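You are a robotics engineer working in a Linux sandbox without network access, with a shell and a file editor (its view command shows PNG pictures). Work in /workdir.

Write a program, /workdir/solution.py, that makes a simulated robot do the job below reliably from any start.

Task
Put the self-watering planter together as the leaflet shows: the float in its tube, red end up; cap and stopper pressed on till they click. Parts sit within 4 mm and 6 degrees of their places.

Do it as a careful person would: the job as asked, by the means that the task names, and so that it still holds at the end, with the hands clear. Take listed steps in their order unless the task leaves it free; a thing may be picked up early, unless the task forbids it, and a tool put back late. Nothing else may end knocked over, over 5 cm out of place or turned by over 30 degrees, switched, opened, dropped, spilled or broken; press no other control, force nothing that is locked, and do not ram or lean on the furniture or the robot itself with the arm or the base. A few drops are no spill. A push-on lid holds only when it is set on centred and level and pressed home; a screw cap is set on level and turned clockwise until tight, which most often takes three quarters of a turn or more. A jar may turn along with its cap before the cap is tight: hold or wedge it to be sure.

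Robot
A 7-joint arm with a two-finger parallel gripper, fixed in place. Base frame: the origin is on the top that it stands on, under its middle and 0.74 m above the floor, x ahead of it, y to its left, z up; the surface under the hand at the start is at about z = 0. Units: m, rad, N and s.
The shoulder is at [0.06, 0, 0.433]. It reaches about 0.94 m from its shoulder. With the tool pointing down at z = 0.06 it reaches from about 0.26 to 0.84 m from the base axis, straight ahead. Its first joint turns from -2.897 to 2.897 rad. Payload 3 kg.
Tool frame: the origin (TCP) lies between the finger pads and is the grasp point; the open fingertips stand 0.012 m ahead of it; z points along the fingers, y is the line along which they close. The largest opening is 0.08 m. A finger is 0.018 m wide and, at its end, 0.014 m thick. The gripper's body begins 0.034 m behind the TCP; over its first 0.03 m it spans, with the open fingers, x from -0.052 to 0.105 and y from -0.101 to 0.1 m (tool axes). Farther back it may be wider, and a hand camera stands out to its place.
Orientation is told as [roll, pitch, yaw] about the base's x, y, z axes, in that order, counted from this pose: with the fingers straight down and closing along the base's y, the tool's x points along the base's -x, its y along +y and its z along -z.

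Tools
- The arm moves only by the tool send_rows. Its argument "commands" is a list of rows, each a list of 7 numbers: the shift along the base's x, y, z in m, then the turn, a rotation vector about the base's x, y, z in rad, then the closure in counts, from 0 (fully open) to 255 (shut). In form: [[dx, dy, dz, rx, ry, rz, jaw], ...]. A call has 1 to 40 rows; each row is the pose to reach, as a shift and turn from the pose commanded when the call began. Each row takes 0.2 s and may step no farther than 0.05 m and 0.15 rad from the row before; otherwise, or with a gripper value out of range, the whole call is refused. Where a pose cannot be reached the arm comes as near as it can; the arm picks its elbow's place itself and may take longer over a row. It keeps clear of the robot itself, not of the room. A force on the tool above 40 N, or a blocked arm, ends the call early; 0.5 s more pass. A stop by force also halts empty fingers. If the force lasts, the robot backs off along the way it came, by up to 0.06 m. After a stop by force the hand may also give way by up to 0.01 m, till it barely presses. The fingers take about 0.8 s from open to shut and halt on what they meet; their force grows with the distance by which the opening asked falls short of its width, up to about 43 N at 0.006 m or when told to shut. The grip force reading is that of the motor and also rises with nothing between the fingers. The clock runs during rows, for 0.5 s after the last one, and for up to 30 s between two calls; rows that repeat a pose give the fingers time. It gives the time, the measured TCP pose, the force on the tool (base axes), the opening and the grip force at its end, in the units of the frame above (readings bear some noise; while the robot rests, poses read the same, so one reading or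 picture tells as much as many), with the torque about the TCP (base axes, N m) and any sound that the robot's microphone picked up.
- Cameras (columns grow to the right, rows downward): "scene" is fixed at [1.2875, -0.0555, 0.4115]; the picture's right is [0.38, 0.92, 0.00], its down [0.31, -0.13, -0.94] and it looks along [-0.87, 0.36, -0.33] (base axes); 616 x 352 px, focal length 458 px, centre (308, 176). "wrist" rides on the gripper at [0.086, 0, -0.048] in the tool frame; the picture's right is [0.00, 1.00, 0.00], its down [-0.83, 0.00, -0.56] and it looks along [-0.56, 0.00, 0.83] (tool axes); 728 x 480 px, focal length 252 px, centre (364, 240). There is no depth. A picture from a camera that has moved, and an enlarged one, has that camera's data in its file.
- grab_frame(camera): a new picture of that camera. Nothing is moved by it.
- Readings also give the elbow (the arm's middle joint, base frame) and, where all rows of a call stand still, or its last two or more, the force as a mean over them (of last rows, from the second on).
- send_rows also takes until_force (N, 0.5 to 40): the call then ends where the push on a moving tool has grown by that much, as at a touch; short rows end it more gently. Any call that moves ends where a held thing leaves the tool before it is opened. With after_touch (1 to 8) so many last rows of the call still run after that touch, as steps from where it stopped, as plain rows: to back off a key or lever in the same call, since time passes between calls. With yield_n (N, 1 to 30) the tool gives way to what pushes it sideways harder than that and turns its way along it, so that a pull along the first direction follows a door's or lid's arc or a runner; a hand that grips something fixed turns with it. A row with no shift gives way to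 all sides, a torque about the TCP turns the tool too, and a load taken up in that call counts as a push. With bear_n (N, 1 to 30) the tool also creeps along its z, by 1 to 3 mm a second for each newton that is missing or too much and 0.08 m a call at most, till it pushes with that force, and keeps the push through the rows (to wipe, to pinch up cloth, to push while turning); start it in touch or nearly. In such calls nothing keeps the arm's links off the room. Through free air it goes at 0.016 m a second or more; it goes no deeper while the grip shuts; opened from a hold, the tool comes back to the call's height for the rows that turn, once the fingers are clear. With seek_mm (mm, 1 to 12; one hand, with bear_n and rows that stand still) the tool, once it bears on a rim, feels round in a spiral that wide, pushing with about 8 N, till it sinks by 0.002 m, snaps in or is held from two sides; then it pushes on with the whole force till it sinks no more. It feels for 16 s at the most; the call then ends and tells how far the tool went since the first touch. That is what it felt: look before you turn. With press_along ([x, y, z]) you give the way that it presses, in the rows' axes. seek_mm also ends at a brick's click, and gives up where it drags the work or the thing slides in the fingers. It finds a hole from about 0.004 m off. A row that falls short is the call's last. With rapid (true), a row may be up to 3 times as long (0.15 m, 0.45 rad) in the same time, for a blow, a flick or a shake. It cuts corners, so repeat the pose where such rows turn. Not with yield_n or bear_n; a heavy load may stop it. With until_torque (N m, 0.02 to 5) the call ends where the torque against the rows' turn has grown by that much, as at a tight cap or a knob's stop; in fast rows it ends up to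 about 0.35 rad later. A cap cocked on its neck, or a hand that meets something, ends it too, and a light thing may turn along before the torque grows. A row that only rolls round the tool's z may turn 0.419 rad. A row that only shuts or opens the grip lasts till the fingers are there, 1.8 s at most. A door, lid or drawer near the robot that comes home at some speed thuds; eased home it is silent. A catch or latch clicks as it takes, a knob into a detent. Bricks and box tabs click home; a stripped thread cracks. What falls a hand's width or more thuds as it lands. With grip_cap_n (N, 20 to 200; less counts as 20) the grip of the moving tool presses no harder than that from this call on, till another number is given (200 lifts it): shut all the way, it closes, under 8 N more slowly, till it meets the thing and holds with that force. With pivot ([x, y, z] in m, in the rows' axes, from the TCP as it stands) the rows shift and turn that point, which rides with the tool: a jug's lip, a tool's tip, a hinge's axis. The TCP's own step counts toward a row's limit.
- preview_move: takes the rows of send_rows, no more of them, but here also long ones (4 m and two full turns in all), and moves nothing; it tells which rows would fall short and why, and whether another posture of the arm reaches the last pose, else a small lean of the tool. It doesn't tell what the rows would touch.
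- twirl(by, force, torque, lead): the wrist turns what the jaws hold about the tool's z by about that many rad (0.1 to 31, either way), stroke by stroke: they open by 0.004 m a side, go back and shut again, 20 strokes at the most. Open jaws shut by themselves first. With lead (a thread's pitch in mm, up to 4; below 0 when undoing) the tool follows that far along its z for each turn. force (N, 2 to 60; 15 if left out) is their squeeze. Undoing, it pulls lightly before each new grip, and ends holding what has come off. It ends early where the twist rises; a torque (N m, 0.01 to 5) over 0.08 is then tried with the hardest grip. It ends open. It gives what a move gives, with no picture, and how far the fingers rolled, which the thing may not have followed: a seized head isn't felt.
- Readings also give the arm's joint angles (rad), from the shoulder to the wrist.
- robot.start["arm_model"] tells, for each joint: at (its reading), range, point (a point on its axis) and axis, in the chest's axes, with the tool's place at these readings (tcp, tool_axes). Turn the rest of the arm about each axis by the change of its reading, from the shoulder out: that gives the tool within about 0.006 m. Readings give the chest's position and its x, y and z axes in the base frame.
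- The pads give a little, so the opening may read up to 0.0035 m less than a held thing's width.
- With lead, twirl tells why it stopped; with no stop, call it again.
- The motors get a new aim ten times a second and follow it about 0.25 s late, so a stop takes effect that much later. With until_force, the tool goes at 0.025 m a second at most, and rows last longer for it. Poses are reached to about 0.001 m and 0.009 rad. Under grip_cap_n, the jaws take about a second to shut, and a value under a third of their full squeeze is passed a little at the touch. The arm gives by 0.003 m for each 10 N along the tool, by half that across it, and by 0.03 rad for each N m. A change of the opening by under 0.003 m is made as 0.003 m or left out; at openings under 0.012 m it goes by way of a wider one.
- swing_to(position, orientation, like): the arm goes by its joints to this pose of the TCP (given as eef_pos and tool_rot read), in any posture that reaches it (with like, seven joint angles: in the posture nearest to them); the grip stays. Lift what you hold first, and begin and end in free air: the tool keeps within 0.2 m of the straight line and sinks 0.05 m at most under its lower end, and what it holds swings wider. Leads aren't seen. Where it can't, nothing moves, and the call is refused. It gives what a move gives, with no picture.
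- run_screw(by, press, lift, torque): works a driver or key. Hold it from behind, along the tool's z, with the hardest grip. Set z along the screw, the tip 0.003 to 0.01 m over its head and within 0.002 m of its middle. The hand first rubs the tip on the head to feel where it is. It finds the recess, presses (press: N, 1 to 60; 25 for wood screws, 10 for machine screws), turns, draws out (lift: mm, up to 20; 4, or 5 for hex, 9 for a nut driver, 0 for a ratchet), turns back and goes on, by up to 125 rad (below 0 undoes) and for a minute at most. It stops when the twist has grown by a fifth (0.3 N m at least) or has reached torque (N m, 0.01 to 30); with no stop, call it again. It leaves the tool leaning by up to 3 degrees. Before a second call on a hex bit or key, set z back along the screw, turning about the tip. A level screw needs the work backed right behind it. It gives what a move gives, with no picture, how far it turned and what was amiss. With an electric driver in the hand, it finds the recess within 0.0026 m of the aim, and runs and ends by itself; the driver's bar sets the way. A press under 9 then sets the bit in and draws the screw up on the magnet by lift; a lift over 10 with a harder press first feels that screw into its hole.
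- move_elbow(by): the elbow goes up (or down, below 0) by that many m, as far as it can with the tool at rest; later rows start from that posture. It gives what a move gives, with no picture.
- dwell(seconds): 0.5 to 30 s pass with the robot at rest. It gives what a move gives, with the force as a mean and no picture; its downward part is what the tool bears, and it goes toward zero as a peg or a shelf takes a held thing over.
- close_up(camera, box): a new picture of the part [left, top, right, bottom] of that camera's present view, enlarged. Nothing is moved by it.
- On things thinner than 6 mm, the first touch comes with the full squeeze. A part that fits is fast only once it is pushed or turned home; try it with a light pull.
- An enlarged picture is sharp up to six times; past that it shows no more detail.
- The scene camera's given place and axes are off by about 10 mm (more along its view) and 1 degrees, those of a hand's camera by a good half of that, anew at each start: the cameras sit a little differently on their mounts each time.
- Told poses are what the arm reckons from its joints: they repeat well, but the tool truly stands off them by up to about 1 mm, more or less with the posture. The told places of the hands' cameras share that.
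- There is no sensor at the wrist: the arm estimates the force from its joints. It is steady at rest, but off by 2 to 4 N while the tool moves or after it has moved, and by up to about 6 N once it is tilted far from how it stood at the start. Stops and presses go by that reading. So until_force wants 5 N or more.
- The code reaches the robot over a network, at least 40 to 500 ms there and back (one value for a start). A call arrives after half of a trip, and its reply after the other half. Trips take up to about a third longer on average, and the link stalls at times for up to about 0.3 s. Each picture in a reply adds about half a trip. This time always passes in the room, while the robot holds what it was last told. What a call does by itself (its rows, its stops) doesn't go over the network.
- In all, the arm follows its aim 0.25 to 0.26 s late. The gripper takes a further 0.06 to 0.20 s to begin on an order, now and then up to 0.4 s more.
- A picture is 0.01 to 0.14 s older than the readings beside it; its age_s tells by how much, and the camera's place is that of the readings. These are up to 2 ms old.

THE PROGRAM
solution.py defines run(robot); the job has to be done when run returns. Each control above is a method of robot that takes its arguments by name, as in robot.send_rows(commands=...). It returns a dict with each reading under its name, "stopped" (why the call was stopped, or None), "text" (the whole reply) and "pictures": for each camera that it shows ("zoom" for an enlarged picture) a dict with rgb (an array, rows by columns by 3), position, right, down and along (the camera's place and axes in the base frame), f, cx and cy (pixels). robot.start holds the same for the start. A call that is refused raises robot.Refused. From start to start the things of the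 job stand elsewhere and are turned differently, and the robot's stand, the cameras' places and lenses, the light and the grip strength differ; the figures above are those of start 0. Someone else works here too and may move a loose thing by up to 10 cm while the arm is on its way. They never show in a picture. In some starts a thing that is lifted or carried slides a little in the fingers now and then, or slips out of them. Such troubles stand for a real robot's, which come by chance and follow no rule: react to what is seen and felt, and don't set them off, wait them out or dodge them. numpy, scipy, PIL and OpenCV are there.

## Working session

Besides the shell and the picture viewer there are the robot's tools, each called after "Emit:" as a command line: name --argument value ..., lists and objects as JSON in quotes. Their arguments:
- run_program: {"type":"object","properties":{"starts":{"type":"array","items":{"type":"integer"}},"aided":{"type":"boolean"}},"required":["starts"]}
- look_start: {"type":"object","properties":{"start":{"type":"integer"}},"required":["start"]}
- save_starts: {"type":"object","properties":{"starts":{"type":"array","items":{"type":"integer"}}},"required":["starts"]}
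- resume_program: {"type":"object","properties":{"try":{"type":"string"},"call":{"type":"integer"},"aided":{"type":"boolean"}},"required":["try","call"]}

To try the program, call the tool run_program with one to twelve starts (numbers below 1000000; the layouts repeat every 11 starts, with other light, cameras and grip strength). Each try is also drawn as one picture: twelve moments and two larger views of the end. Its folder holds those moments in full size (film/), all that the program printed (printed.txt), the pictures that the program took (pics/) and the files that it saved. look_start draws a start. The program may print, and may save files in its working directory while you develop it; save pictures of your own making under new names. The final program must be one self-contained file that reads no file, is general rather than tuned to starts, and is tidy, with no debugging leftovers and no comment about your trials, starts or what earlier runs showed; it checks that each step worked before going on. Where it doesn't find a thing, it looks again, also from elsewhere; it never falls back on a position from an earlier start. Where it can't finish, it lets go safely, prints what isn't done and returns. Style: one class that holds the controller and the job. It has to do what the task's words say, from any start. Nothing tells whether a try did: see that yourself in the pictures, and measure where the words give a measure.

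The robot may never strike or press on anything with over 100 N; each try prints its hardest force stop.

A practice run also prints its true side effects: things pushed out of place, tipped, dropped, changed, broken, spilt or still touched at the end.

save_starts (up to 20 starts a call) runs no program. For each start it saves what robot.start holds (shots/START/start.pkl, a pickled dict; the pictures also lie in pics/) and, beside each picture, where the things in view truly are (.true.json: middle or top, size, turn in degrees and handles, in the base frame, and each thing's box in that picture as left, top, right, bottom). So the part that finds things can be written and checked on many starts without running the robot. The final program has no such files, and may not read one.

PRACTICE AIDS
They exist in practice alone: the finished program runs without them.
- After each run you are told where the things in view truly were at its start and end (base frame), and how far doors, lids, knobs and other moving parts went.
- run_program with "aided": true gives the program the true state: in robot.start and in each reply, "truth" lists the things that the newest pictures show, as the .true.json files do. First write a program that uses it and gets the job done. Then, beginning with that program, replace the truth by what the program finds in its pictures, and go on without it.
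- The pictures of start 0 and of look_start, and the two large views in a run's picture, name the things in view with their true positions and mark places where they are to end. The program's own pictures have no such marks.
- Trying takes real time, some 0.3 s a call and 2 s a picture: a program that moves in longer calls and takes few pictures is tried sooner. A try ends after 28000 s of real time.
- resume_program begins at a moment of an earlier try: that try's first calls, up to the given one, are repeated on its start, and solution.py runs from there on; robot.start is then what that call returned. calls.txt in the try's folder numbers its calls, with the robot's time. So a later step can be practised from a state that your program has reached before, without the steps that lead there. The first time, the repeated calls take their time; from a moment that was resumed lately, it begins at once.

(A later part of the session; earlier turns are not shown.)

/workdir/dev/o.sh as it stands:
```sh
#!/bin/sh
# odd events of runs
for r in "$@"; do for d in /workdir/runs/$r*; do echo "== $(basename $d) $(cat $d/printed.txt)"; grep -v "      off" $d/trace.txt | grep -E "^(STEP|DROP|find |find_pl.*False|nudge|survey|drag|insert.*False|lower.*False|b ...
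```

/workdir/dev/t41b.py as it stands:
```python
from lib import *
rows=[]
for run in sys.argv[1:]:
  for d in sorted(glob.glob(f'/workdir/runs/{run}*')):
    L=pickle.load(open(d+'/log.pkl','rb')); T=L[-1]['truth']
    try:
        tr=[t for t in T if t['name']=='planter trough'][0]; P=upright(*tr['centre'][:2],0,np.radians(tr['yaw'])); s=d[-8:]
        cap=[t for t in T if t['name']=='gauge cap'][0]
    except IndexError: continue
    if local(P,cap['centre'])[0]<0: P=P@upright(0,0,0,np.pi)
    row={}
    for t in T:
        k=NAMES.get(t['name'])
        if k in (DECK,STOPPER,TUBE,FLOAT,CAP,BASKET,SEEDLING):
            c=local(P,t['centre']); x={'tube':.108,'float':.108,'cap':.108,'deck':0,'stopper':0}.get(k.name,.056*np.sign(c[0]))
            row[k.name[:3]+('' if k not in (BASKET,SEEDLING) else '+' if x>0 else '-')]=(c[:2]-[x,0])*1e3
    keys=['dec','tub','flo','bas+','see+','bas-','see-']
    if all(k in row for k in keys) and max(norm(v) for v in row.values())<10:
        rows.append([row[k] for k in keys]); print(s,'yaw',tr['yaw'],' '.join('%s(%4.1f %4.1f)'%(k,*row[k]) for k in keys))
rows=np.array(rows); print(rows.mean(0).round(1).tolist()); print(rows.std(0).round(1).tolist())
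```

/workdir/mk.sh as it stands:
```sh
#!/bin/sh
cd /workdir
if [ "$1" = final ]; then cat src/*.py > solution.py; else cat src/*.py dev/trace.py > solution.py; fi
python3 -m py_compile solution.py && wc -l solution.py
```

```bash
cd /workdir; ./mk.sh; cat dev/resume.txt 2>/dev/null; sed -n 40,52p src/d_job.py; sed -n 825,856p src/d_job.py; grep -n "self.grasp *=" src/d_job.py
```

```text
2399 solution.py
/workdir/runs/078_start308/state_183.pkl
    """How far a part at a place is turned in its seat."""
    symmetry = target.carrier and target.part.symmetry
    return wrap(heading(place) - heading(seat_place(target)), symmetry) if symmetry else 0.0


def off_axis(grasp):
    """How far to the side of the tool's origin the axis of a held part passes."""
    return grasp[:3, 3] @ np.cross([0, 1, 0], grasp[:3, 2])


class PlanterAssembler:
    def __init__(self, robot):
        self.robot = robot
        line = outline(view, DECK.seated, place)
        seen = len(line.points) > 20 and support(view, DECK.seated, place) > 0.35 * min(1, line.share / 0.6)
        if seen and self.pose[4] > -0.55:
            self.shift_assembly(self.deck, place)
        return seen or support(view, TROUGH, align([view], TROUGH, trough, (0.002, 0.002, 0, 0, 0, 0.01))) > 0.4

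    def sight_load(self, view):
        """Measures how the held thing lies: it may slide along its axis, swing between the pads, and spin.

        Seen end on, the float's head hides how it swings. Only the clear tube may have been gripped well off its axis.
        """
        kind, tool, place = self.held.part, tool_frame(self.pose), self.load_place()
        axis = place[:3, 2] if abs(self.grasp[1, 2]) < 0.5 else -tool[:3, 2]
        forward = np.cross(tool[:3, 1], axis)
        pivot = frame(tool[:3, 3], np.stack([forward, np.cross(axis, forward), axis], 1))
        swings = (0,) if kind is FLOAT and abs(unit((tool - view.eye)[:3, 3]) @ axis) > 0.94 else (0, -0.2, 0.2)
        give = (0.001, 0.0004, 0.002, 0, 0.03 * any(swings), 0.03 * bool(kind.symmetry))
        starts = [(0, place, 0.003), (0, tool @ self.first_grasp, 0.003), (0.08, place, 0.012)] + [
            (0.1 + 0.15 * abs(swing), nudged(place, pivot, np.array([0, 0, -slide, 0, swing, 0])), 0.006)
            for slide, swing in itertools.product((0, 0.008, 0.016), swings)]
        fits = []
        for doubt, start, reach in starts:
            grasp = np.linalg.inv(tool) @ align([view], kind, start, give, reach, pivot)
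            doubt += 30 * max(abs(off_axis(grasp) - off_axis(self.first_grasp)) - 0.0015, 0) * (kind is not TUBE)
            fits.append((support(view, kind, tool @ grasp) - doubt, grasp))
        self.grasp = max(fits, key=lambda fit: fit[0])[1]

    # ------------------------------------------------------------ handling

    def pick(self, item, plans):
        """Takes a thing, or drags it, by the first hold that plans gives for it; returns that hold, or None."""
        doubted = None
71:        self.grasp = self.first_grasp = None
850:        self.grasp = max(fits, key=lambda fit: fit[0])[1]
926:        self.grasp = self.first_grasp = frame(local(tool_frame(self.pose), pose[:3]) * [1, 0, 1]) @ hold.grasp
```

Emit:
run_program --starts '[343,344,345,346,347,348,349,350,351,352,353]' --aided true

```text
start 343: the program ran to its end; ended at 601 s after 247 calls; force stops 0; side effects: none; picture: runs/088_start343/film.png
truly, at the start (base frame, m): planter trough middle [0.423, 0.297, 0.035], turned -3.0 degrees; planter deck middle [0.12, 0.291, 0.012], turned -18.0 degrees; gauge tube middle [0.645, 0.235, 0.061], turned 0.0 degrees; gauge float middle [0.705, 0.235, 0.053], turned 0.0 degrees; net basket middle [0.635, 0.315, 0.032], turned 0.0 degrees; seedling plug middle [0.775, 0.315, 0.056], turned 0.0 degrees; net basket middle [0.707, 0.315, 0.032], turned 0.0 degrees; seedling plug middle [0.838, 0.315, 0.056], turned 0.0 degrees; filler stopper middle [0.835, 0.235, 0.021], turned 0.0 degrees; gauge cap middle [0.77, 0.235, 0.016], turned 0.0 degrees
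truly, at the end (base frame, m): planter trough middle [0.423, 0.297, 0.035], turned -3.0 degrees; planter deck middle [0.424, 0.297, 0.07], turned -3.0 degrees; gauge tube middle [0.531, 0.29, 0.062], turned -4.0 degrees; gauge float middle [0.533, 0.29, 0.058], turned -4.0 degrees; net basket middle [0.48, 0.294, 0.051], turned 4.0 degrees; seedling plug middle [0.479, 0.293, 0.079], turned -3.0 degrees; net basket middle [0.367, 0.3, 0.051], turned 29.0 degrees; seedling plug middle [0.368, 0.299, 0.079], turned -3.0 degrees; filler stopper middle [0.424, 0.297, 0.084], turned 15.0 degrees; gauge cap middle [0.531, 0.29, 0.111], turned 3.0 degrees; yellow t-shirt middle [0.526, 0.508, 0.032], its own corners (two of the hem, then the upper outer ends) [[0.531, 0.429, 0.001], [0.522, 0.501, 0.001], [0.624, 0.557, 0.001], [0.449, 0.453, 0.001]], the middle of its top edge [0.548, 0.592, 0.005], 20% lying open; seedling board middle [0.735, 0.28, 0.018], turned 0.0 degrees; planter leaflet middle [0.165, 0.531, 0.133], turned 6.0 degrees

start 344: the program ran to its end; ended at 805 s after 341 calls; force stops 0; side effects: none; picture: runs/088_start344/film.png
truly, at the start (base frame, m): planter trough middle [0.427, 0.294, 0.035], turned 4.0 degrees; planter deck middle [0.112, 0.265, 0.012], turned -18.0 degrees; gauge tube middle [0.645, 0.235, 0.061], turned 0.0 degrees; gauge float middle [0.705, 0.235, 0.053], turned 0.0 degrees; net basket middle [0.635, 0.315, 0.032], turned 0.0 degrees; seedling plug middle [0.775, 0.315, 0.056], turned 0.0 degrees; net basket middle [0.707, 0.315, 0.032], turned 0.0 degrees; seedling plug middle [0.838, 0.315, 0.056], turned 0.0 degrees; filler stopper middle [0.835, 0.235, 0.021], turned 0.0 degrees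; gauge cap middle [0.77, 0.235, 0.016], turned 0.0 degrees; seedling board middle [0.735, 0.28, 0.018], turned 0.0 degrees; yellow t-shirt middle [0.526, 0.508, 0.032], its own corners (two of the hem, then the upper outer ends) [[0.531, 0.429, 0.001], [0.522, 0.501, 0.001], [0.624, 0.557, 0.001], [0.449, 0.453, 0.001]], the middle of its top edge [0.548, 0.592, 0.005], 20% lying open
truly, at the end (base frame, m): planter trough middle [0.427, 0.294, 0.035], turned 4.0 degrees; planter deck middle [0.427, 0.294, 0.07], turned 3.0 degrees; gauge tube middle [0.536, 0.3, 0.062], turned 17.0 degrees; gauge float middle [0.536, 0.299, 0.058], turned 4.0 degrees; net basket middle [0.482, 0.297, 0.051], turned -79.0 degrees; seedling plug middle [0.482, 0.296, 0.079], turned 3.0 degrees; net basket middle [0.371, 0.291, 0.051], turned -19.0 degrees; seedling plug middle [0.369, 0.291, 0.079], turned -177.0 degrees; filler stopper middle [0.427, 0.294, 0.084], turned -11.0 degrees; gauge cap middle [0.536, 0.3, 0.111], turned 12.0 degrees; planter leaflet middle [0.195, 0.527, 0.133], turned -2.0 degrees; yellow t-shirt middle [0.526, 0.508, 0.032], its own corners (two of the hem, then the upper outer ends) [[0.531, 0.429, 0.001], [0.522, 0.501, 0.001], [0.624, 0.557, 0.001], [0.449, 0.453, 0.001]], the middle of its top edge [0.548, 0.592, 0.005], 20% lying open; seedling board middle [0.735, 0.28, 0.018], turned 0.0 degrees

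start 345: the program ran to its end; ended at 555 s after 225 calls; force stops 0; side effects: none; picture: runs/088_start345/film.png
truly, at the start (base frame, m): planter trough middle [0.403, 0.262, 0.035], turned 11.0 degrees; planter deck middle [0.079, 0.27, 0.012], turned 14.0 degrees; gauge tube middle [0.645, 0.235, 0.061], turned 0.0 degrees; gauge float middle [0.705, 0.235, 0.053], turned 0.0 degrees; net basket middle [0.635, 0.315, 0.032], turned 0.0 degrees; seedling plug middle [0.775, 0.315, 0.056], turned 0.0 degrees; net basket middle [0.707, 0.315, 0.032], turned 0.0 degrees; seedling plug middle [0.838, 0.315, 0.056], turned 0.0 degrees; filler stopper middle [0.835, 0.235, 0.021], turned 0.0 degrees; gauge cap middle [0.77, 0.235, 0.016], turned 0.0 degrees
truly, at the end (base frame, m): planter trough middle [0.403, 0.262, 0.035], turned 11.0 degrees; planter deck middle [0.403, 0.261, 0.07], turned 10.0 degrees; gauge tube middle [0.509, 0.281, 0.062], turned 2.0 degrees; gauge float middle [0.508, 0.281, 0.058], turned 3.0 degrees; net basket middle [0.458, 0.272, 0.051], turned 18.0 degrees; seedling plug middle [0.459, 0.27, 0.079], turned 10.0 degrees; net basket middle [0.347, 0.25, 0.051], turned 26.0 degrees; seedling plug middle [0.348, 0.249, 0.079], turned 11.0 degrees; filler stopper middle [0.403, 0.261, 0.084], turned -4.0 degrees; gauge cap middle [0.509, 0.281, 0.111], turned 3.0 degrees; yellow t-shirt middle [0.526, 0.508, 0.032], its own corners (two of the hem, then the upper outer ends) [[0.531, 0.429, 0.001], [0.522, 0.501, 0.001], [0.624, 0.557, 0.001], [0.449, 0.453, 0.001]], the middle of its top edge [0.548, 0.592, 0.005], 20% lying open; seedling board middle [0.735, 0.28, 0.018], turned 0.0 degrees

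start 346: the program ran to its end; ended at 626 s after 225 calls; force stops 0; side effects: none; picture: runs/088_start346/film.png
truly, at the start (base frame, m): planter trough middle [0.408, 0.297, 0.035], turned 3.0 degrees; planter deck middle [0.098, 0.261, 0.012], turned 16.0 degrees; gauge tube middle [0.645, 0.235, 0.061], turned 0.0 degrees; gauge float middle [0.705, 0.235, 0.053], turned 0.0 degrees; net basket middle [0.635, 0.315, 0.032], turned 0.0 degrees; seedling plug middle [0.775, 0.315, 0.056], turned 0.0 degrees; net basket middle [0.707, 0.315, 0.032], turned 0.0 degrees; seedling plug middle [0.838, 0.315, 0.056], turned 0.0 degrees; filler stopper middle [0.835, 0.235, 0.021], turned 0.0 degrees; gauge cap middle [0.77, 0.235, 0.016], turned 0.0 degrees; planter leaflet middle [0.139, 0.53, 0.133], turned 9.0 degrees; yellow t-shirt middle [0.526, 0.508, 0.032], its own corners (two of the hem, then the upper outer ends) [[0.53, 0.429, 0.001], [0.522, 0.501, 0.001], [0.624, 0.557, 0.001], [0.449, 0.453, 0.001]], the middle of its top edge [0.548, 0.592, 0.005], 20% lying open
truly, at the end (base frame, m): planter trough middle [0.408, 0.297, 0.035], turned 3.0 degrees; planter deck middle [0.407, 0.297, 0.07], turned 3.0 degrees; gauge tube middle [0.516, 0.304, 0.062], turned 4.0 degrees; gauge float middle [0.516, 0.303, 0.058], turned 4.0 degrees; net basket middle [0.464, 0.3, 0.051], turned 11.0 degrees; seedling plug middle [0.463, 0.299, 0.079], turned 4.0 degrees; net basket middle [0.351, 0.293, 0.051], turned 5.0 degrees; seedling plug middle [0.352, 0.293, 0.079], turned 3.0 degrees; filler stopper middle [0.407, 0.297, 0.084], turned -11.0 degrees; gauge cap middle [0.516, 0.304, 0.111], turned 4.0 degrees; yellow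 t-shirt middle [0.526, 0.508, 0.032], its own corners (two of the hem, then the upper outer ends) [[0.53, 0.429, 0.001], [0.522, 0.501, 0.001], [0.624, 0.557, 0.001], [0.449, 0.453, 0.001]], the middle of its top edge [0.548, 0.592, 0.005], 20% lying open; seedling board middle [0.735, 0.28, 0.018], turned 0.0 degrees; planter leaflet middle [0.139, 0.53, 0.133], turned 9.0 degrees

start 347: the program ran to its end; ended at 625 s after 257 calls; force stops 0; side effects: none; picture: runs/088_start347/film.png
truly, at the start (base frame, m): planter trough middle [0.305, 0.3, 0.035], turned -11.0 degrees; planter deck middle [0.012, 0.276, 0.012], turned 16.0 degrees; gauge tube middle [0.544, 0.229, 0.061], turned 0.0 degrees; gauge float middle [0.604, 0.229, 0.053], turned 0.0 degrees; net basket middle [0.534, 0.309, 0.032], turned 0.0 degrees; seedling plug middle [0.674, 0.31, 0.056], turned 0.0 degrees; net basket middle [0.606, 0.309, 0.032], turned 0.0 degrees; seedling plug middle [0.737, 0.31, 0.056], turned 0.0 degrees; filler stopper middle [0.734, 0.23, 0.021], turned 0.0 degrees; gauge cap middle [0.669, 0.23, 0.016], turned 0.0 degrees; seedling board middle [0.634, 0.274, 0.018], turned 0.0 degrees; yellow t-shirt middle [0.426, 0.508, 0.032], its own corners (two of the hem, then the upper outer ends) [[0.431, 0.429, 0.001], [0.422, 0.501, 0.001], [0.524, 0.557, 0.001], [0.349, 0.453, 0.001]], the middle of its top edge [0.448, 0.592, 0.005], 20% lying open; tea towel middle [0.732, 0.505, 0.023], its own corners [[0.594, 0.516, 0.001], [0.739, 0.437, 0.001], [0.84, 0.577, 0.001], [0.701, 0.584, 0.012]], 23% lying open
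truly, at the end (base frame, m): planter trough middle [0.305, 0.3, 0.035], turned -11.0 degrees; planter deck middle [0.306, 0.3, 0.07], turned -11.0 degrees; gauge tube middle [0.411, 0.279, 0.062], turned -4.0 degrees; gauge float middle [0.412, 0.277, 0.058], turned 3.0 degrees; net basket middle [0.359, 0.29, 0.051], turned -4.0 degrees; seedling plug middle [0.359, 0.289, 0.079], turned -11.0 degrees; net basket middle [0.25, 0.311, 0.051], turned 11.0 degrees; seedling plug middle [0.25, 0.31, 0.079], turned -10.0 degrees; filler stopper middle [0.306, 0.3, 0.084], turned -16.0 degrees; gauge cap middle [0.411, 0.279, 0.111], turned -4.0 degrees; planter leaflet middle [0.041, 0.533, 0.133], turned 3.0 degrees; yellow t-shirt middle [0.426, 0.508, 0.032], its own corners (two of the hem, then the upper outer ends) [[0.431, 0.429, 0.001], [0.422, 0.501, 0.001], [0.524, 0.557, 0.001], [0.349, 0.453, 0.001]], the middle of its top edge [0.448, 0.592, 0.005], 20% lying open

start 348: the program ran to its end; ended at 569 s after 231 calls; force stops 0; side effects: none; picture: runs/088_start348/film.png
truly, at the start (base frame, m): planter trough middle [0.305, 0.265, 0.035], turned -13.0 degrees; planter deck middle [0.007, 0.274, 0.012], turned 7.0 degrees; gauge tube middle [0.545, 0.235, 0.061], turned 0.0 degrees; gauge float middle [0.605, 0.235, 0.053], turned 0.0 degrees; net basket middle [0.535, 0.315, 0.032], turned 0.0 degrees; seedling plug middle [0.675, 0.315, 0.056], turned 0.0 degrees; net basket middle [0.607, 0.315, 0.032], turned 0.0 degrees; seedling plug middle [0.738, 0.315, 0.056], turned 0.0 degrees; filler stopper middle [0.735, 0.235, 0.021], turned 0.0 degrees; gauge cap middle [0.67, 0.235, 0.016], turned 0.0 degrees
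truly, at the end (base frame, m): planter trough middle [0.305, 0.265, 0.035], turned -13.0 degrees; planter deck middle [0.304, 0.265, 0.07], turned -13.0 degrees; gauge tube middle [0.41, 0.24, 0.062], turned 2.0 degrees; gauge float middle [0.411, 0.239, 0.058], turned 2.0 degrees; net basket middle [0.359, 0.252, 0.051], turned -13.0 degrees; seedling plug middle [0.36, 0.251, 0.079], turned -13.0 degrees; net basket middle [0.251, 0.277, 0.051], turned 8.0 degrees; seedling plug middle [0.251, 0.277, 0.079], turned -14.0 degrees; filler stopper middle [0.304, 0.265, 0.084], turned 1.0 degrees; gauge cap middle [0.41, 0.24, 0.111], turned 3.0 degrees; yellow t-shirt middle [0.426, 0.508, 0.032], its own corners (two of the hem, then the upper outer ends) [[0.431, 0.429, 0.001], [0.422, 0.501, 0.001], [0.524, 0.557, 0.001], [0.349, 0.453, 0.001]], the middle of its top edge [0.448, 0.592, 0.005], 20% lying open; planter leaflet middle [-0.015, 0.529, 0.133], turned -7.0 degrees
truly, parts that move: brown carton front bottom flap turns from 90 (shut) to 0 (open) degrees: 0 at the start, 0 to 0 on the way, 0 at the end; brown carton left bottom flap turns from 90 (shut) to 0 (open) degrees: 0 at the start, 0 to 0 on the way, 0 at the end

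start 349: the program ran to its end; ended at 747 s after 298 calls; force stops 0; side effects: none; picture: runs/088_start349/film.png
truly, at the start (base frame, m): planter trough middle [0.016, 0.448, 0.035], turned 28.0 degrees; planter deck middle [-0.226, 0.197, 0.012], turned 66.0 degrees; gauge tube middle [0.219, 0.552, 0.061], turned 45.0 degrees; gauge float middle [0.262, 0.594, 0.053], turned 45.0 degrees; net basket middle [0.155, 0.601, 0.032], turned 45.0 degrees; seedling plug middle [0.254, 0.7, 0.056], turned 45.0 degrees; net basket middle [0.206, 0.652, 0.032], turned 45.0 degrees; seedling plug middle [0.299, 0.745, 0.056], turned 45.0 degrees; filler stopper middle [0.353, 0.686, 0.021], turned 45.0 degrees; gauge cap middle [0.307, 0.64, 0.016], turned 45.0 degrees
truly, at the end (base frame, m): planter trough middle [0.016, 0.448, 0.035], turned 28.0 degrees; planter deck middle [0.016, 0.449, 0.07], turned 28.0 degrees; gauge tube middle [0.112, 0.498, 0.062], turned 45.0 degrees; gauge float middle [0.112, 0.499, 0.058], turned 44.0 degrees; net basket middle [0.065, 0.475, 0.051], turned 117.0 degrees; seedling plug middle [0.065, 0.476, 0.079], turned 28.0 degrees; net basket middle [-0.034, 0.423, 0.051], turned 66.0 degrees; seedling plug middle [-0.033, 0.421, 0.079], turned 27.0 degrees; filler stopper middle [0.016, 0.449, 0.084], turned 36.0 degrees; gauge cap middle [0.112, 0.498, 0.111], turned 42.0 degrees; yellow t-shirt middle [-0.058, 0.66, 0.032], its own corners (two of the hem, then the upper outer ends) [[0.001, 0.608, 0.001], [-0.056, 0.652, 0.001], [-0.024, 0.765, 0.001], [-0.074, 0.567, 0.001]], the middle of its top edge [-0.102, 0.735, 0.005], 20% lying open; seedling board middle [0.251, 0.647, 0.018], turned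 45.0 degrees

start 350: the program ran to its end; ended at 620 s after 247 calls; force stops 0; side effects: none; picture: runs/088_start350/film.png
truly, at the start (base frame, m): planter trough middle [0.408, 0.262, 0.035], turned 8.0 degrees; planter deck middle [0.068, 0.274, 0.012], turned -8.0 degrees; gauge tube middle [0.645, 0.235, 0.061], turned 0.0 degrees; gauge float middle [0.705, 0.235, 0.053], turned 0.0 degrees; net basket middle [0.635, 0.315, 0.032], turned 0.0 degrees; seedling plug middle [0.775, 0.315, 0.056], turned 0.0 degrees; net basket middle [0.707, 0.315, 0.032], turned 0.0 degrees; seedling plug middle [0.838, 0.315, 0.056], turned 0.0 degrees; filler stopper middle [0.835, 0.235, 0.021], turned 0.0 degrees; gauge cap middle [0.77, 0.235, 0.016], turned 0.0 degrees
truly, at the end (base frame, m): planter trough middle [0.408, 0.262, 0.035], turned 8.0 degrees; planter deck middle [0.409, 0.262, 0.07], turned 9.0 degrees; gauge tube middle [0.516, 0.278, 0.062], turned 2.0 degrees; gauge float middle [0.516, 0.277, 0.058], turned 1.0 degrees; net basket middle [0.465, 0.269, 0.051], turned 9.0 degrees; seedling plug middle [0.465, 0.27, 0.079], turned 7.0 degrees; net basket middle [0.354, 0.254, 0.051], turned 24.0 degrees; seedling plug middle [0.354, 0.253, 0.079], turned 8.0 degrees; filler stopper middle [0.409, 0.262, 0.084], turned 10.0 degrees; gauge cap middle [0.516, 0.278, 0.111], turned 10.0 degrees; yellow t-shirt middle [0.526, 0.508, 0.032], its own corners (two of the hem, then the upper outer ends) [[0.531, 0.429, 0.001], [0.522, 0.501, 0.001], [0.624, 0.557, 0.001], [0.449, 0.453, 0.001]], the middle of its top edge [0.548, 0.592, 0.005], 20% lying open; seedling board middle [0.735, 0.28, 0.018], turned 0.0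 degrees

start 351: the program ran to its end; ended at 559 s after 239 calls; force stops 0; side effects: none; picture: runs/088_start351/film.png
truly, at the start (base frame, m): planter trough middle [0.428, 0.263, 0.035], turned -5.0 degrees; planter deck middle [0.08, 0.261, 0.012], turned 7.0 degrees; gauge tube middle [0.645, 0.235, 0.061], turned 0.0 degrees; gauge float middle [0.705, 0.235, 0.053], turned 0.0 degrees; net basket middle [0.635, 0.315, 0.032], turned 0.0 degrees; seedling plug middle [0.775, 0.315, 0.056], turned 0.0 degrees; net basket middle [0.707, 0.315, 0.032], turned 0.0 degrees; seedling plug middle [0.838, 0.315, 0.056], turned 0.0 degrees; filler stopper middle [0.835, 0.235, 0.021], turned 0.0 degrees; gauge cap middle [0.77, 0.235, 0.016], turned 0.0 degrees
truly, at the end (base frame, m): planter trough middle [0.428, 0.263, 0.035], turned -5.0 degrees; planter deck middle [0.427, 0.264, 0.07], turned -5.0 degrees; gauge tube middle [0.536, 0.254, 0.062], turned -4.0 degrees; gauge float middle [0.536, 0.253, 0.058], turned 5.0 degrees; net basket middle [0.484, 0.26, 0.051], turned -58.0 degrees; seedling plug middle [0.483, 0.259, 0.079], turned -5.0 degrees; net basket middle [0.372, 0.267, 0.051], turned -19.0 degrees; seedling plug middle [0.373, 0.266, 0.079], turned -4.0 degrees; filler stopper middle [0.427, 0.264, 0.084], turned 11.0 degrees; gauge cap middle [0.536, 0.254, 0.111], turned 3.0 degrees; yellow t-shirt middle [0.526, 0.508, 0.032], its own corners (two of the hem, then the upper outer ends) [[0.531, 0.429, 0.001], [0.522, 0.501, 0.001], [0.624, 0.557, 0.001], [0.449, 0.453, 0.001]], the middle of its top edge [0.548, 0.592, 0.005], 20% lying open; planter leaflet middle [0.171, 0.529, 0.133], turned -2.0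 degrees; seedling board middle [0.735, 0.28, 0.018], turned 0.0 degrees

start 352: the program ran to its end; ended at 533 s after 222 calls; force stops 0; side effects: none; picture: runs/088_start352/film.png
truly, at the start (base frame, m): planter trough middle [0.443, 0.282, 0.035], turned 2.0 degrees; planter deck middle [0.131, 0.299, 0.012], turned 24.0 degrees; gauge tube middle [0.645, 0.235, 0.061], turned 0.0 degrees; gauge float middle [0.705, 0.235, 0.053], turned 0.0 degrees; net basket middle [0.635, 0.315, 0.032], turned 0.0 degrees; seedling plug middle [0.775, 0.315, 0.056], turned 0.0 degrees; net basket middle [0.707, 0.315, 0.032], turned 0.0 degrees; seedling plug middle [0.838, 0.315, 0.056], turned 0.0 degrees; filler stopper middle [0.835, 0.235, 0.021], turned 0.0 degrees; gauge cap middle [0.77, 0.235, 0.016], turned 0.0 degrees; planter leaflet middle [0.144, 0.54, 0.133], turned 5.0 degrees
truly, at the end (base frame, m): planter trough middle [0.443, 0.282, 0.035], turned 2.0 degrees; planter deck middle [0.443, 0.281, 0.07], turned 2.0 degrees; gauge tube middle [0.551, 0.285, 0.062], turned 0.0 degrees; gauge float middle [0.551, 0.285, 0.058], turned 1.0 degrees; net basket middle [0.498, 0.283, 0.051], turned -28.0 degrees; seedling plug middle [0.499, 0.283, 0.079], turned 1.0 degrees; net basket middle [0.386, 0.28, 0.051], turned -14.0 degrees; seedling plug middle [0.387, 0.279, 0.079], turned 1.0 degrees; filler stopper middle [0.443, 0.281, 0.084], turned -14.0 degrees; gauge cap middle [0.551, 0.285, 0.111], turned 9.0 degrees; yellow t-shirt middle [0.526, 0.508, 0.032], its own corners (two of the hem, then the upper outer ends) [[0.53, 0.429, 0.001], [0.522, 0.501, 0.001], [0.624, 0.557, 0.001], [0.449, 0.453, 0.001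]], the middle of its top edge [0.548, 0.592, 0.005], 20% lying open; seedling board middle [0.735, 0.28, 0.018], turned 0.0 degrees

start 353: the program ran to its end; ended at 623 s after 253 calls; force stops 0; side effects: none; picture: runs/088_start353/film.png
truly, at the start (base frame, m): planter trough middle [0.312, 0.268, 0.035], turned 1.0 degrees; planter deck middle [0.007, 0.296, 0.012], turned 24.0 degrees; gauge tube middle [0.545, 0.235, 0.061], turned 0.0 degrees; gauge float middle [0.605, 0.235, 0.053], turned 0.0 degrees; net basket middle [0.535, 0.315, 0.032], turned 0.0 degrees; seedling plug middle [0.675, 0.315, 0.056], turned 0.0 degrees; net basket middle [0.607, 0.315, 0.032], turned 0.0 degrees; seedling plug middle [0.738, 0.315, 0.056], turned 0.0 degrees; filler stopper middle [0.735, 0.235, 0.021], turned 0.0 degrees; gauge cap middle [0.67, 0.235, 0.016], turned 0.0 degrees; seedling board middle [0.635, 0.28, 0.018], turned 0.0 degrees; yellow t-shirt middle [0.426, 0.508, 0.032], its own corners (two of the hem, then the upper outer ends) [[0.431, 0.429, 0.001], [0.422, 0.501, 0.001], [0.524, 0.557, 0.001], [0.349, 0.453, 0.001]], the middle of its top edge [0.448, 0.592, 0.005], 20% lying open
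truly, at the end (base frame, m): planter trough middle [0.312, 0.268, 0.035], turned 1.0 degrees; planter deck middle [0.313, 0.267, 0.07], turned 1.0 degrees; gauge tube middle [0.42, 0.27, 0.062], turned 2.0 degrees; gauge float middle [0.421, 0.27, 0.058], turned 0.0 degrees; net basket middle [0.369, 0.268, 0.051], turned 1.0 degrees; seedling plug middle [0.367, 0.268, 0.079], turned 1.0 degrees; net basket middle [0.257, 0.265, 0.051], turned 22.0 degrees; seedling plug middle [0.256, 0.265, 0.079], turned 0.0 degrees; filler stopper middle [0.313, 0.267, 0.084], turned 1.0 degrees; gauge cap middle [0.42, 0.27, 0.111], turned 1.0 degrees; yellow t-shirt middle [0.426, 0.508, 0.032], its own corners (two of the hem, then the upper outer ends) [[0.431, 0.429, 0.001], [0.422, 0.501, 0.001], [0.524, 0.557, 0.001], [0.349, 0.453, 0.001]], the middle of its top edge [0.448, 0.592, 0.005], 20% lying open; seedling board middle [0.635, 0.28, 0.018], turned 0.0 degrees
```

```bash
cd /workdir; dev/o.sh 088 | cut -c1-170 | head -70; cd dev; python3 t41b.py 088
```

```text
== 088_start343 
survey #23 dec#30 sto#47 #58 left the insert #59 False stopper find #72 True stopper err[-0.7 -0.3 0. ] tub#92 flo#109 cap#126 sight_planter #138 False deck err[-1.4 0.1 
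== 088_start344 
survey #24 dec#31 sto#48 tub#68 #80 left the find #94 True tube err[-0.9 0.6 -0. ] #103 left the find #117 True tube err[-1. 0.8 0. ] flo#134 cap#151 sight_planter #163 F
== 088_start345 
survey #24 dec#31 sto#48 tub#68 flo#88 cap#105 sight_planter #117 False deck err[ 0.8 -0.8 0.6] dyaw0.6 sight_planter #123 False deck err[ 0.8 -0.8 0.6] dyaw0.6 bas#129 b
== 088_start346 
survey #19 dec#26 sto#52 tub#73 flo#93 cap#110 bas#128 bas#145 see#162 see#179 nudge #212 True [ 0.001 -0.001 0. 0. 0. 0. ] tube err[-0.3 -0.3 0. ] 
== 088_start347 
survey #29 dec#36 sto#54 #65 left the insert #66 False stopper find #79 True stopper err[-0.3 1.3 0.3] tilt89.4/94 tub#102 flo#119 cap#136 bas#154 bas#171 see#188 nudge #
== 088_start348 
survey #26 dec#33 sto#51 tub#71 flo#88 cap#105 bas#122 bas#139 see#156 see#174 nudge #207 True [-0. -0.003 0. 0. 0. 0. ] tube err[-0.4 -3.4 0.2] nudge #218 True [-0. 0.00
== 088_start349 
survey #24 dec#31 find #50 True deck err[0.3 0.3 0.3] dyaw0.4 drag #60 deck err[-3.7 39.3 0.3] dyaw17.5 find #75 True deck err[0.5 0.6 0.7] dyaw-0.0 lower #108 False deck
== 088_start350 
survey #27 dec#34 sto#51 lower #65 False stopper [-0. -0.4 21.9] 0 tub#84 flo#104 cap#121 sight_planter #133 False deck err[-0.3 -0.6 -0.1] dyaw0.5 bas#145 bas#162 see#17
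== 088_start351 
survey #24 dec#31 sto#48 tub#84 flo#101 cap#118 bas#136 bas#153 see#170 see#187 nudge #214 True [ 0.001 -0.003 0. 0.003 0. 0. ] seedling err[ 0.1 -0.5 0.6] d nudge #226 T
== 088_start352 
survey #27 dec#34 sto#52 tub#74 flo#94 cap#111 sight_planter #123 False_ deck err[0. 0.5 0.4] dyaw-0.3 bas#135 bas#152 see#170 see#187 
== 088_start353 
survey #29 dec#36 sto#54 tub#74 flo#91 cap#108 bas#125 bas#142 see#160 nudge #187 True [-0.003 0.001 0. 0.007 0. 0. ] seedling err[-3.5 -0.2 0.7] d see#188 #197 left the 
start343 yaw -3.0 dec( 1.0  0.1) tub( 0.2 -1.3) flo( 2.2 -1.2) bas+( 1.1 -0.0) see+( 0.1 -1.1) bas-(-0.1  0.1) see-( 1.0 -0.9)
start344 yaw 4.0 dec( 0.0  0.0) tub( 1.2 -1.6) flo( 1.1 -2.6) bas+(-0.9 -0.8) see+(-1.0 -1.8) bas-(-0.1  0.9) see-(-2.1  1.1)
start345 yaw 11.0 dec(-0.2 -1.0) tub(-0.3 -1.6) flo(-1.3 -1.4) bas+(-0.1 -0.7) see+( 0.5 -2.8) bas-(-1.3 -1.1) see-(-0.5 -2.3)
start346 yaw 3.0 dec(-1.0  0.1) tub( 0.2  1.3) flo( 0.2  0.3) bas+( 0.1  0.1) see+(-1.0 -0.9) bas-(-1.1 -1.0) see-(-0.1 -1.1)
start347 yaw -11.0 dec( 1.0  0.2) tub( 0.1 -0.4) flo( 1.4 -2.2) bas+(-1.1  0.5) see+(-0.9 -0.5) bas-(-0.1  0.3) see-( 0.1 -0.7)
start348 yaw -13.0 dec(-1.0 -0.2) tub(-0.1 -0.7) flo( 1.1 -1.5) bas+(-0.5 -0.5) see+( 0.7 -1.3) bas-( 0.7 -0.5) see-( 0.7 -0.5)
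start349 yaw 28.0 dec( 0.5  0.9) tub( 0.2 -0.9) flo( 0.7 -0.0) bas+(-0.1  0.8) see+( 0.4  1.7) bas-( 0.1  1.4) see-( 0.1 -0.8)
start350 yaw 8.0 dec( 1.0 -0.1) tub( 1.2  0.8) flo( 1.0 -0.2) bas+( 1.4 -1.0) see+( 1.6 -0.0) bas-( 1.4 -0.4) see-( 1.3 -1.4)
start351 yaw -5.0 dec(-1.1  0.9) tub( 0.4  0.4) flo( 0.5 -0.5) bas+( 0.0  1.9) see+(-0.9  0.8) bas-(-0.1 -0.9) see-( 0.9 -1.8)
start352 yaw 2.0 dec(-0.0 -1.0) tub( 0.0 -0.8) flo( 0.0 -0.8) bas+(-1.0 -0.9) see+( 0.0 -1.0) bas-(-1.0 -0.0) see-(-0.1 -1.0)
start353 yaw 1.0 dec( 1.0 -1.0) tub( 0.0  0.1) flo( 1.0  0.1) bas+( 1.0 -1.0) see+(-1.0 -1.0) bas-( 1.0 -2.0) see-(-0.0 -2.0)
[[0.1, -0.1], [0.3, -0.4], [0.7, -0.9], [-0.0, -0.2], [-0.1, -0.7], [-0.1, -0.3], [0.1, -1.0]]
[[0.8, 0.6], [0.5, 0.9], [0.9, 0.9], [0.8, 0.9], [0.8, 1.2], [0.8, 0.9], [0.9, 0.9]]
```

```bash
cd /workdir; dev/o.sh 088_start344 | fold -w 200;  dev/o.sh 088_start349 | fold -w 200; dev/o.sh 088_start353 | fold -w 200; dev/o.sh 088_start350 | fold -w 200; grep -h -v '^#\|^ ' runs/088_start344/printed.txt | tail -3 | cut -c1-200
```

```text
== 088_start344 
survey #24 dec#31 sto#48 tub#68 #80 left the find #94 True tube err[-0.9 0.6 -0. ] #103 left the find #117 True tube err[-1. 0.8 0. ] flo#134 cap#151 sight_planter #163 False deck err[-0.1 0.6 0. ] dy
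aw-0.4 bas#175 bas#192 see#209 nudge #234 True [-0.003 -0.001 0. -0.003 0. 0. ] seedling err[-3.6 -0.9 0.2] d see#235 #247 left the insert #248 False seedling find #261 True seedling err[-1.7 0.2 0.8]
 dyaw18.0 tilt84.4/84 pick #270 True seedling aside find #290 True seedling err[-0.6 0.6 0.3] dyaw-0.3 nudge #316 True [-0.003 -0. 0. -0.001 0. 0. ] seedling err[-3.4 -0.2 -0. ] d nudge #328 True [-0.
001 -0.001 0. 0. 0. 0. ] tube err[-2.3 -0.5 -0.5] 
== 088_start349 
survey #24 dec#31 find #50 True deck err[0.3 0.3 0.3] dyaw0.4 drag #60 deck err[-3.7 39.3 0.3] dyaw17.5 find #75 True deck err[0.5 0.6 0.7] dyaw-0.0 lower #108 False deck [ 0.6 -0.9 13.2] 0 sto#117 tu
b#137 flo#157 cap#174 bas#192 bas#209 see#226 see#244 nudge #270 True [-0. -0.003 0. 0.009 0. 0. ] seedling err[ 0.7 -2.2 0.6] d nudge #282 True [ 0. -0.002 0. 0. 0. 0. ] tube err[ 0.9 -2.3 -0.3] 
== 088_start353 
survey #29 dec#36 sto#54 tub#74 flo#91 cap#108 bas#125 bas#142 see#160 nudge #187 True [-0.003 0.001 0. 0.007 0. 0. ] seedling err[-3.5 -0.2 0.7] d see#188 #197 left the find #211 True seedling err[-1
. -0.6 0.2] dyaw-0.3 nudge #240 True [-0.001 0. 0. 0. 0. 0. ] tube err[-2.6 -1.7 0. ] 
== 088_start350 
survey #27 dec#34 sto#51 lower #65 False stopper [-0. -0.4 21.9] 0 tub#84 flo#104 cap#121 sight_planter #133 False deck err[-0.3 -0.6 -0.1] dyaw0.5 bas#145 bas#162 see#179 see#198 nudge #234 True [-0.
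002 -0. 0. 0. 0. 0. ] tube err[-1.5 -0.4 -0.6] 
```

View /workdir/runs/088_start344/film.png

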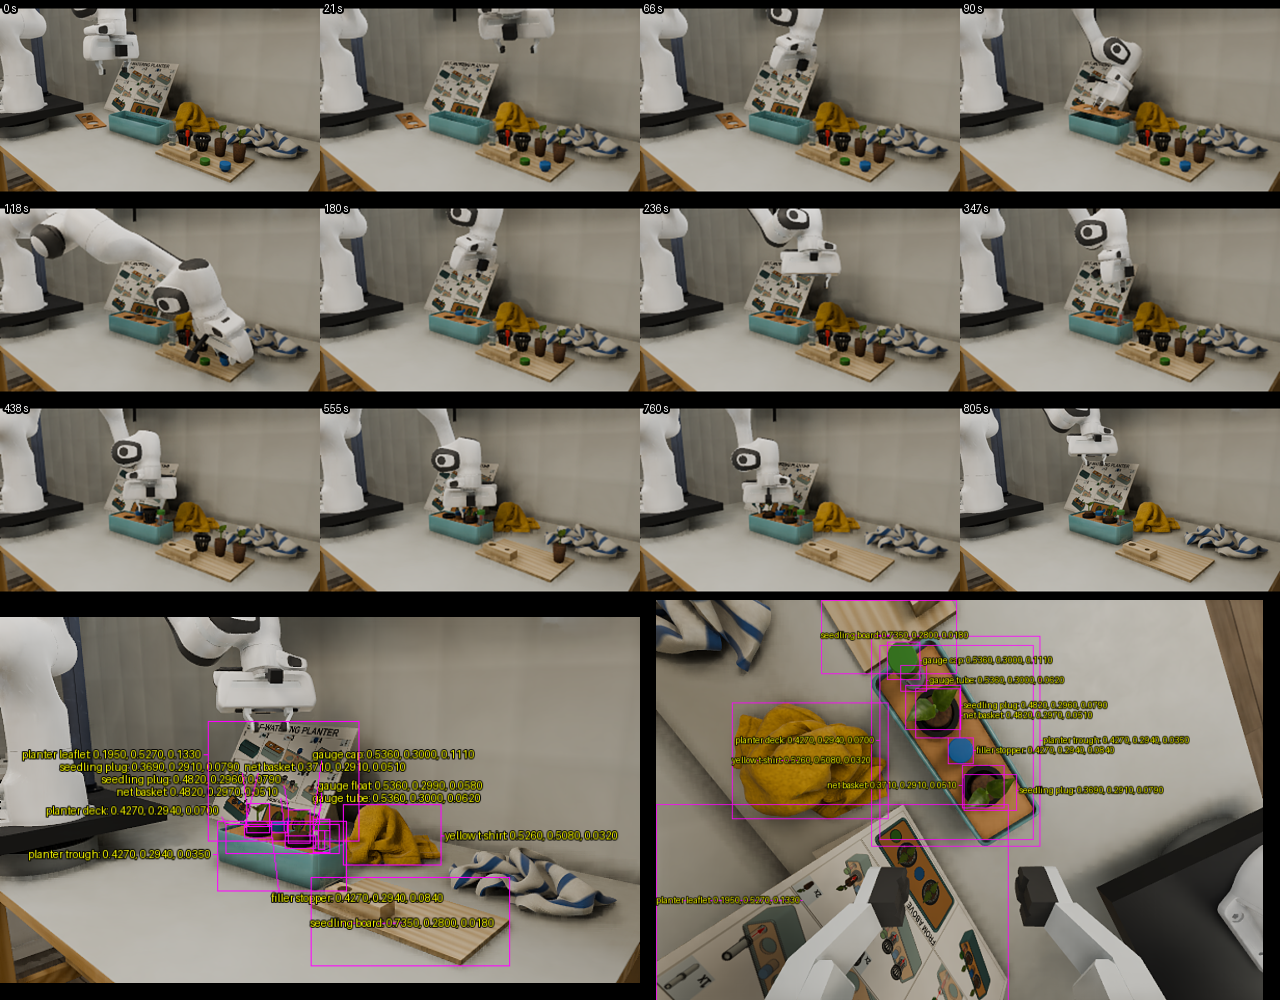

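```bash
cd /workdir; ./mk.sh final; awk 'length>120' solution.py; grep -n -i 'truth\|pickle\|open(\|start [0-9]\|debug\|TODO' solution.py; python3 -m pyflakes solution.py 2>&1 | head; cp -r src src_089; cp solution.py dev/final_089.py; sed -n 1,40p solution.py
```

```text
2281 solution.py
1465:    def ways_into_open(self, item):
1491:        for gain, length, way in self.ways_into_open(item):
python3.13: No module named pyflakes
"""Assembles the self-watering planter in the order of its leaflet.

The wrist camera finds every part by fitting its outline; grasps and paths are
chosen against a model of the hand and of what stands around. Every step is
checked, and repeated from a new look where it did not work.
"""
import copy
import functools
import heapq
import itertools
from types import SimpleNamespace

import cv2
import numpy as np
from scipy.spatial import cKDTree
from scipy.spatial.transform import Rotation

UP = np.array([0.0, 0.0, 1.0])
CUBE = np.array(list(itertools.product((-1, 1), repeat=3)))


# ---------------------------------------------------------------- geometry

def turn(rotvec):
    return Rotation.from_rotvec(rotvec).as_matrix()


def frame(position=(0, 0, 0), axes=None):
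    out = np.eye(4)
    out[:3, 3] = position
    if axes is not None:
        out[:3, :3] = axes
    return out


def upright(x, y, z, yaw=0.0):
    return frame((x, y, z), turn(yaw * UP))


def apply(place, points):
```

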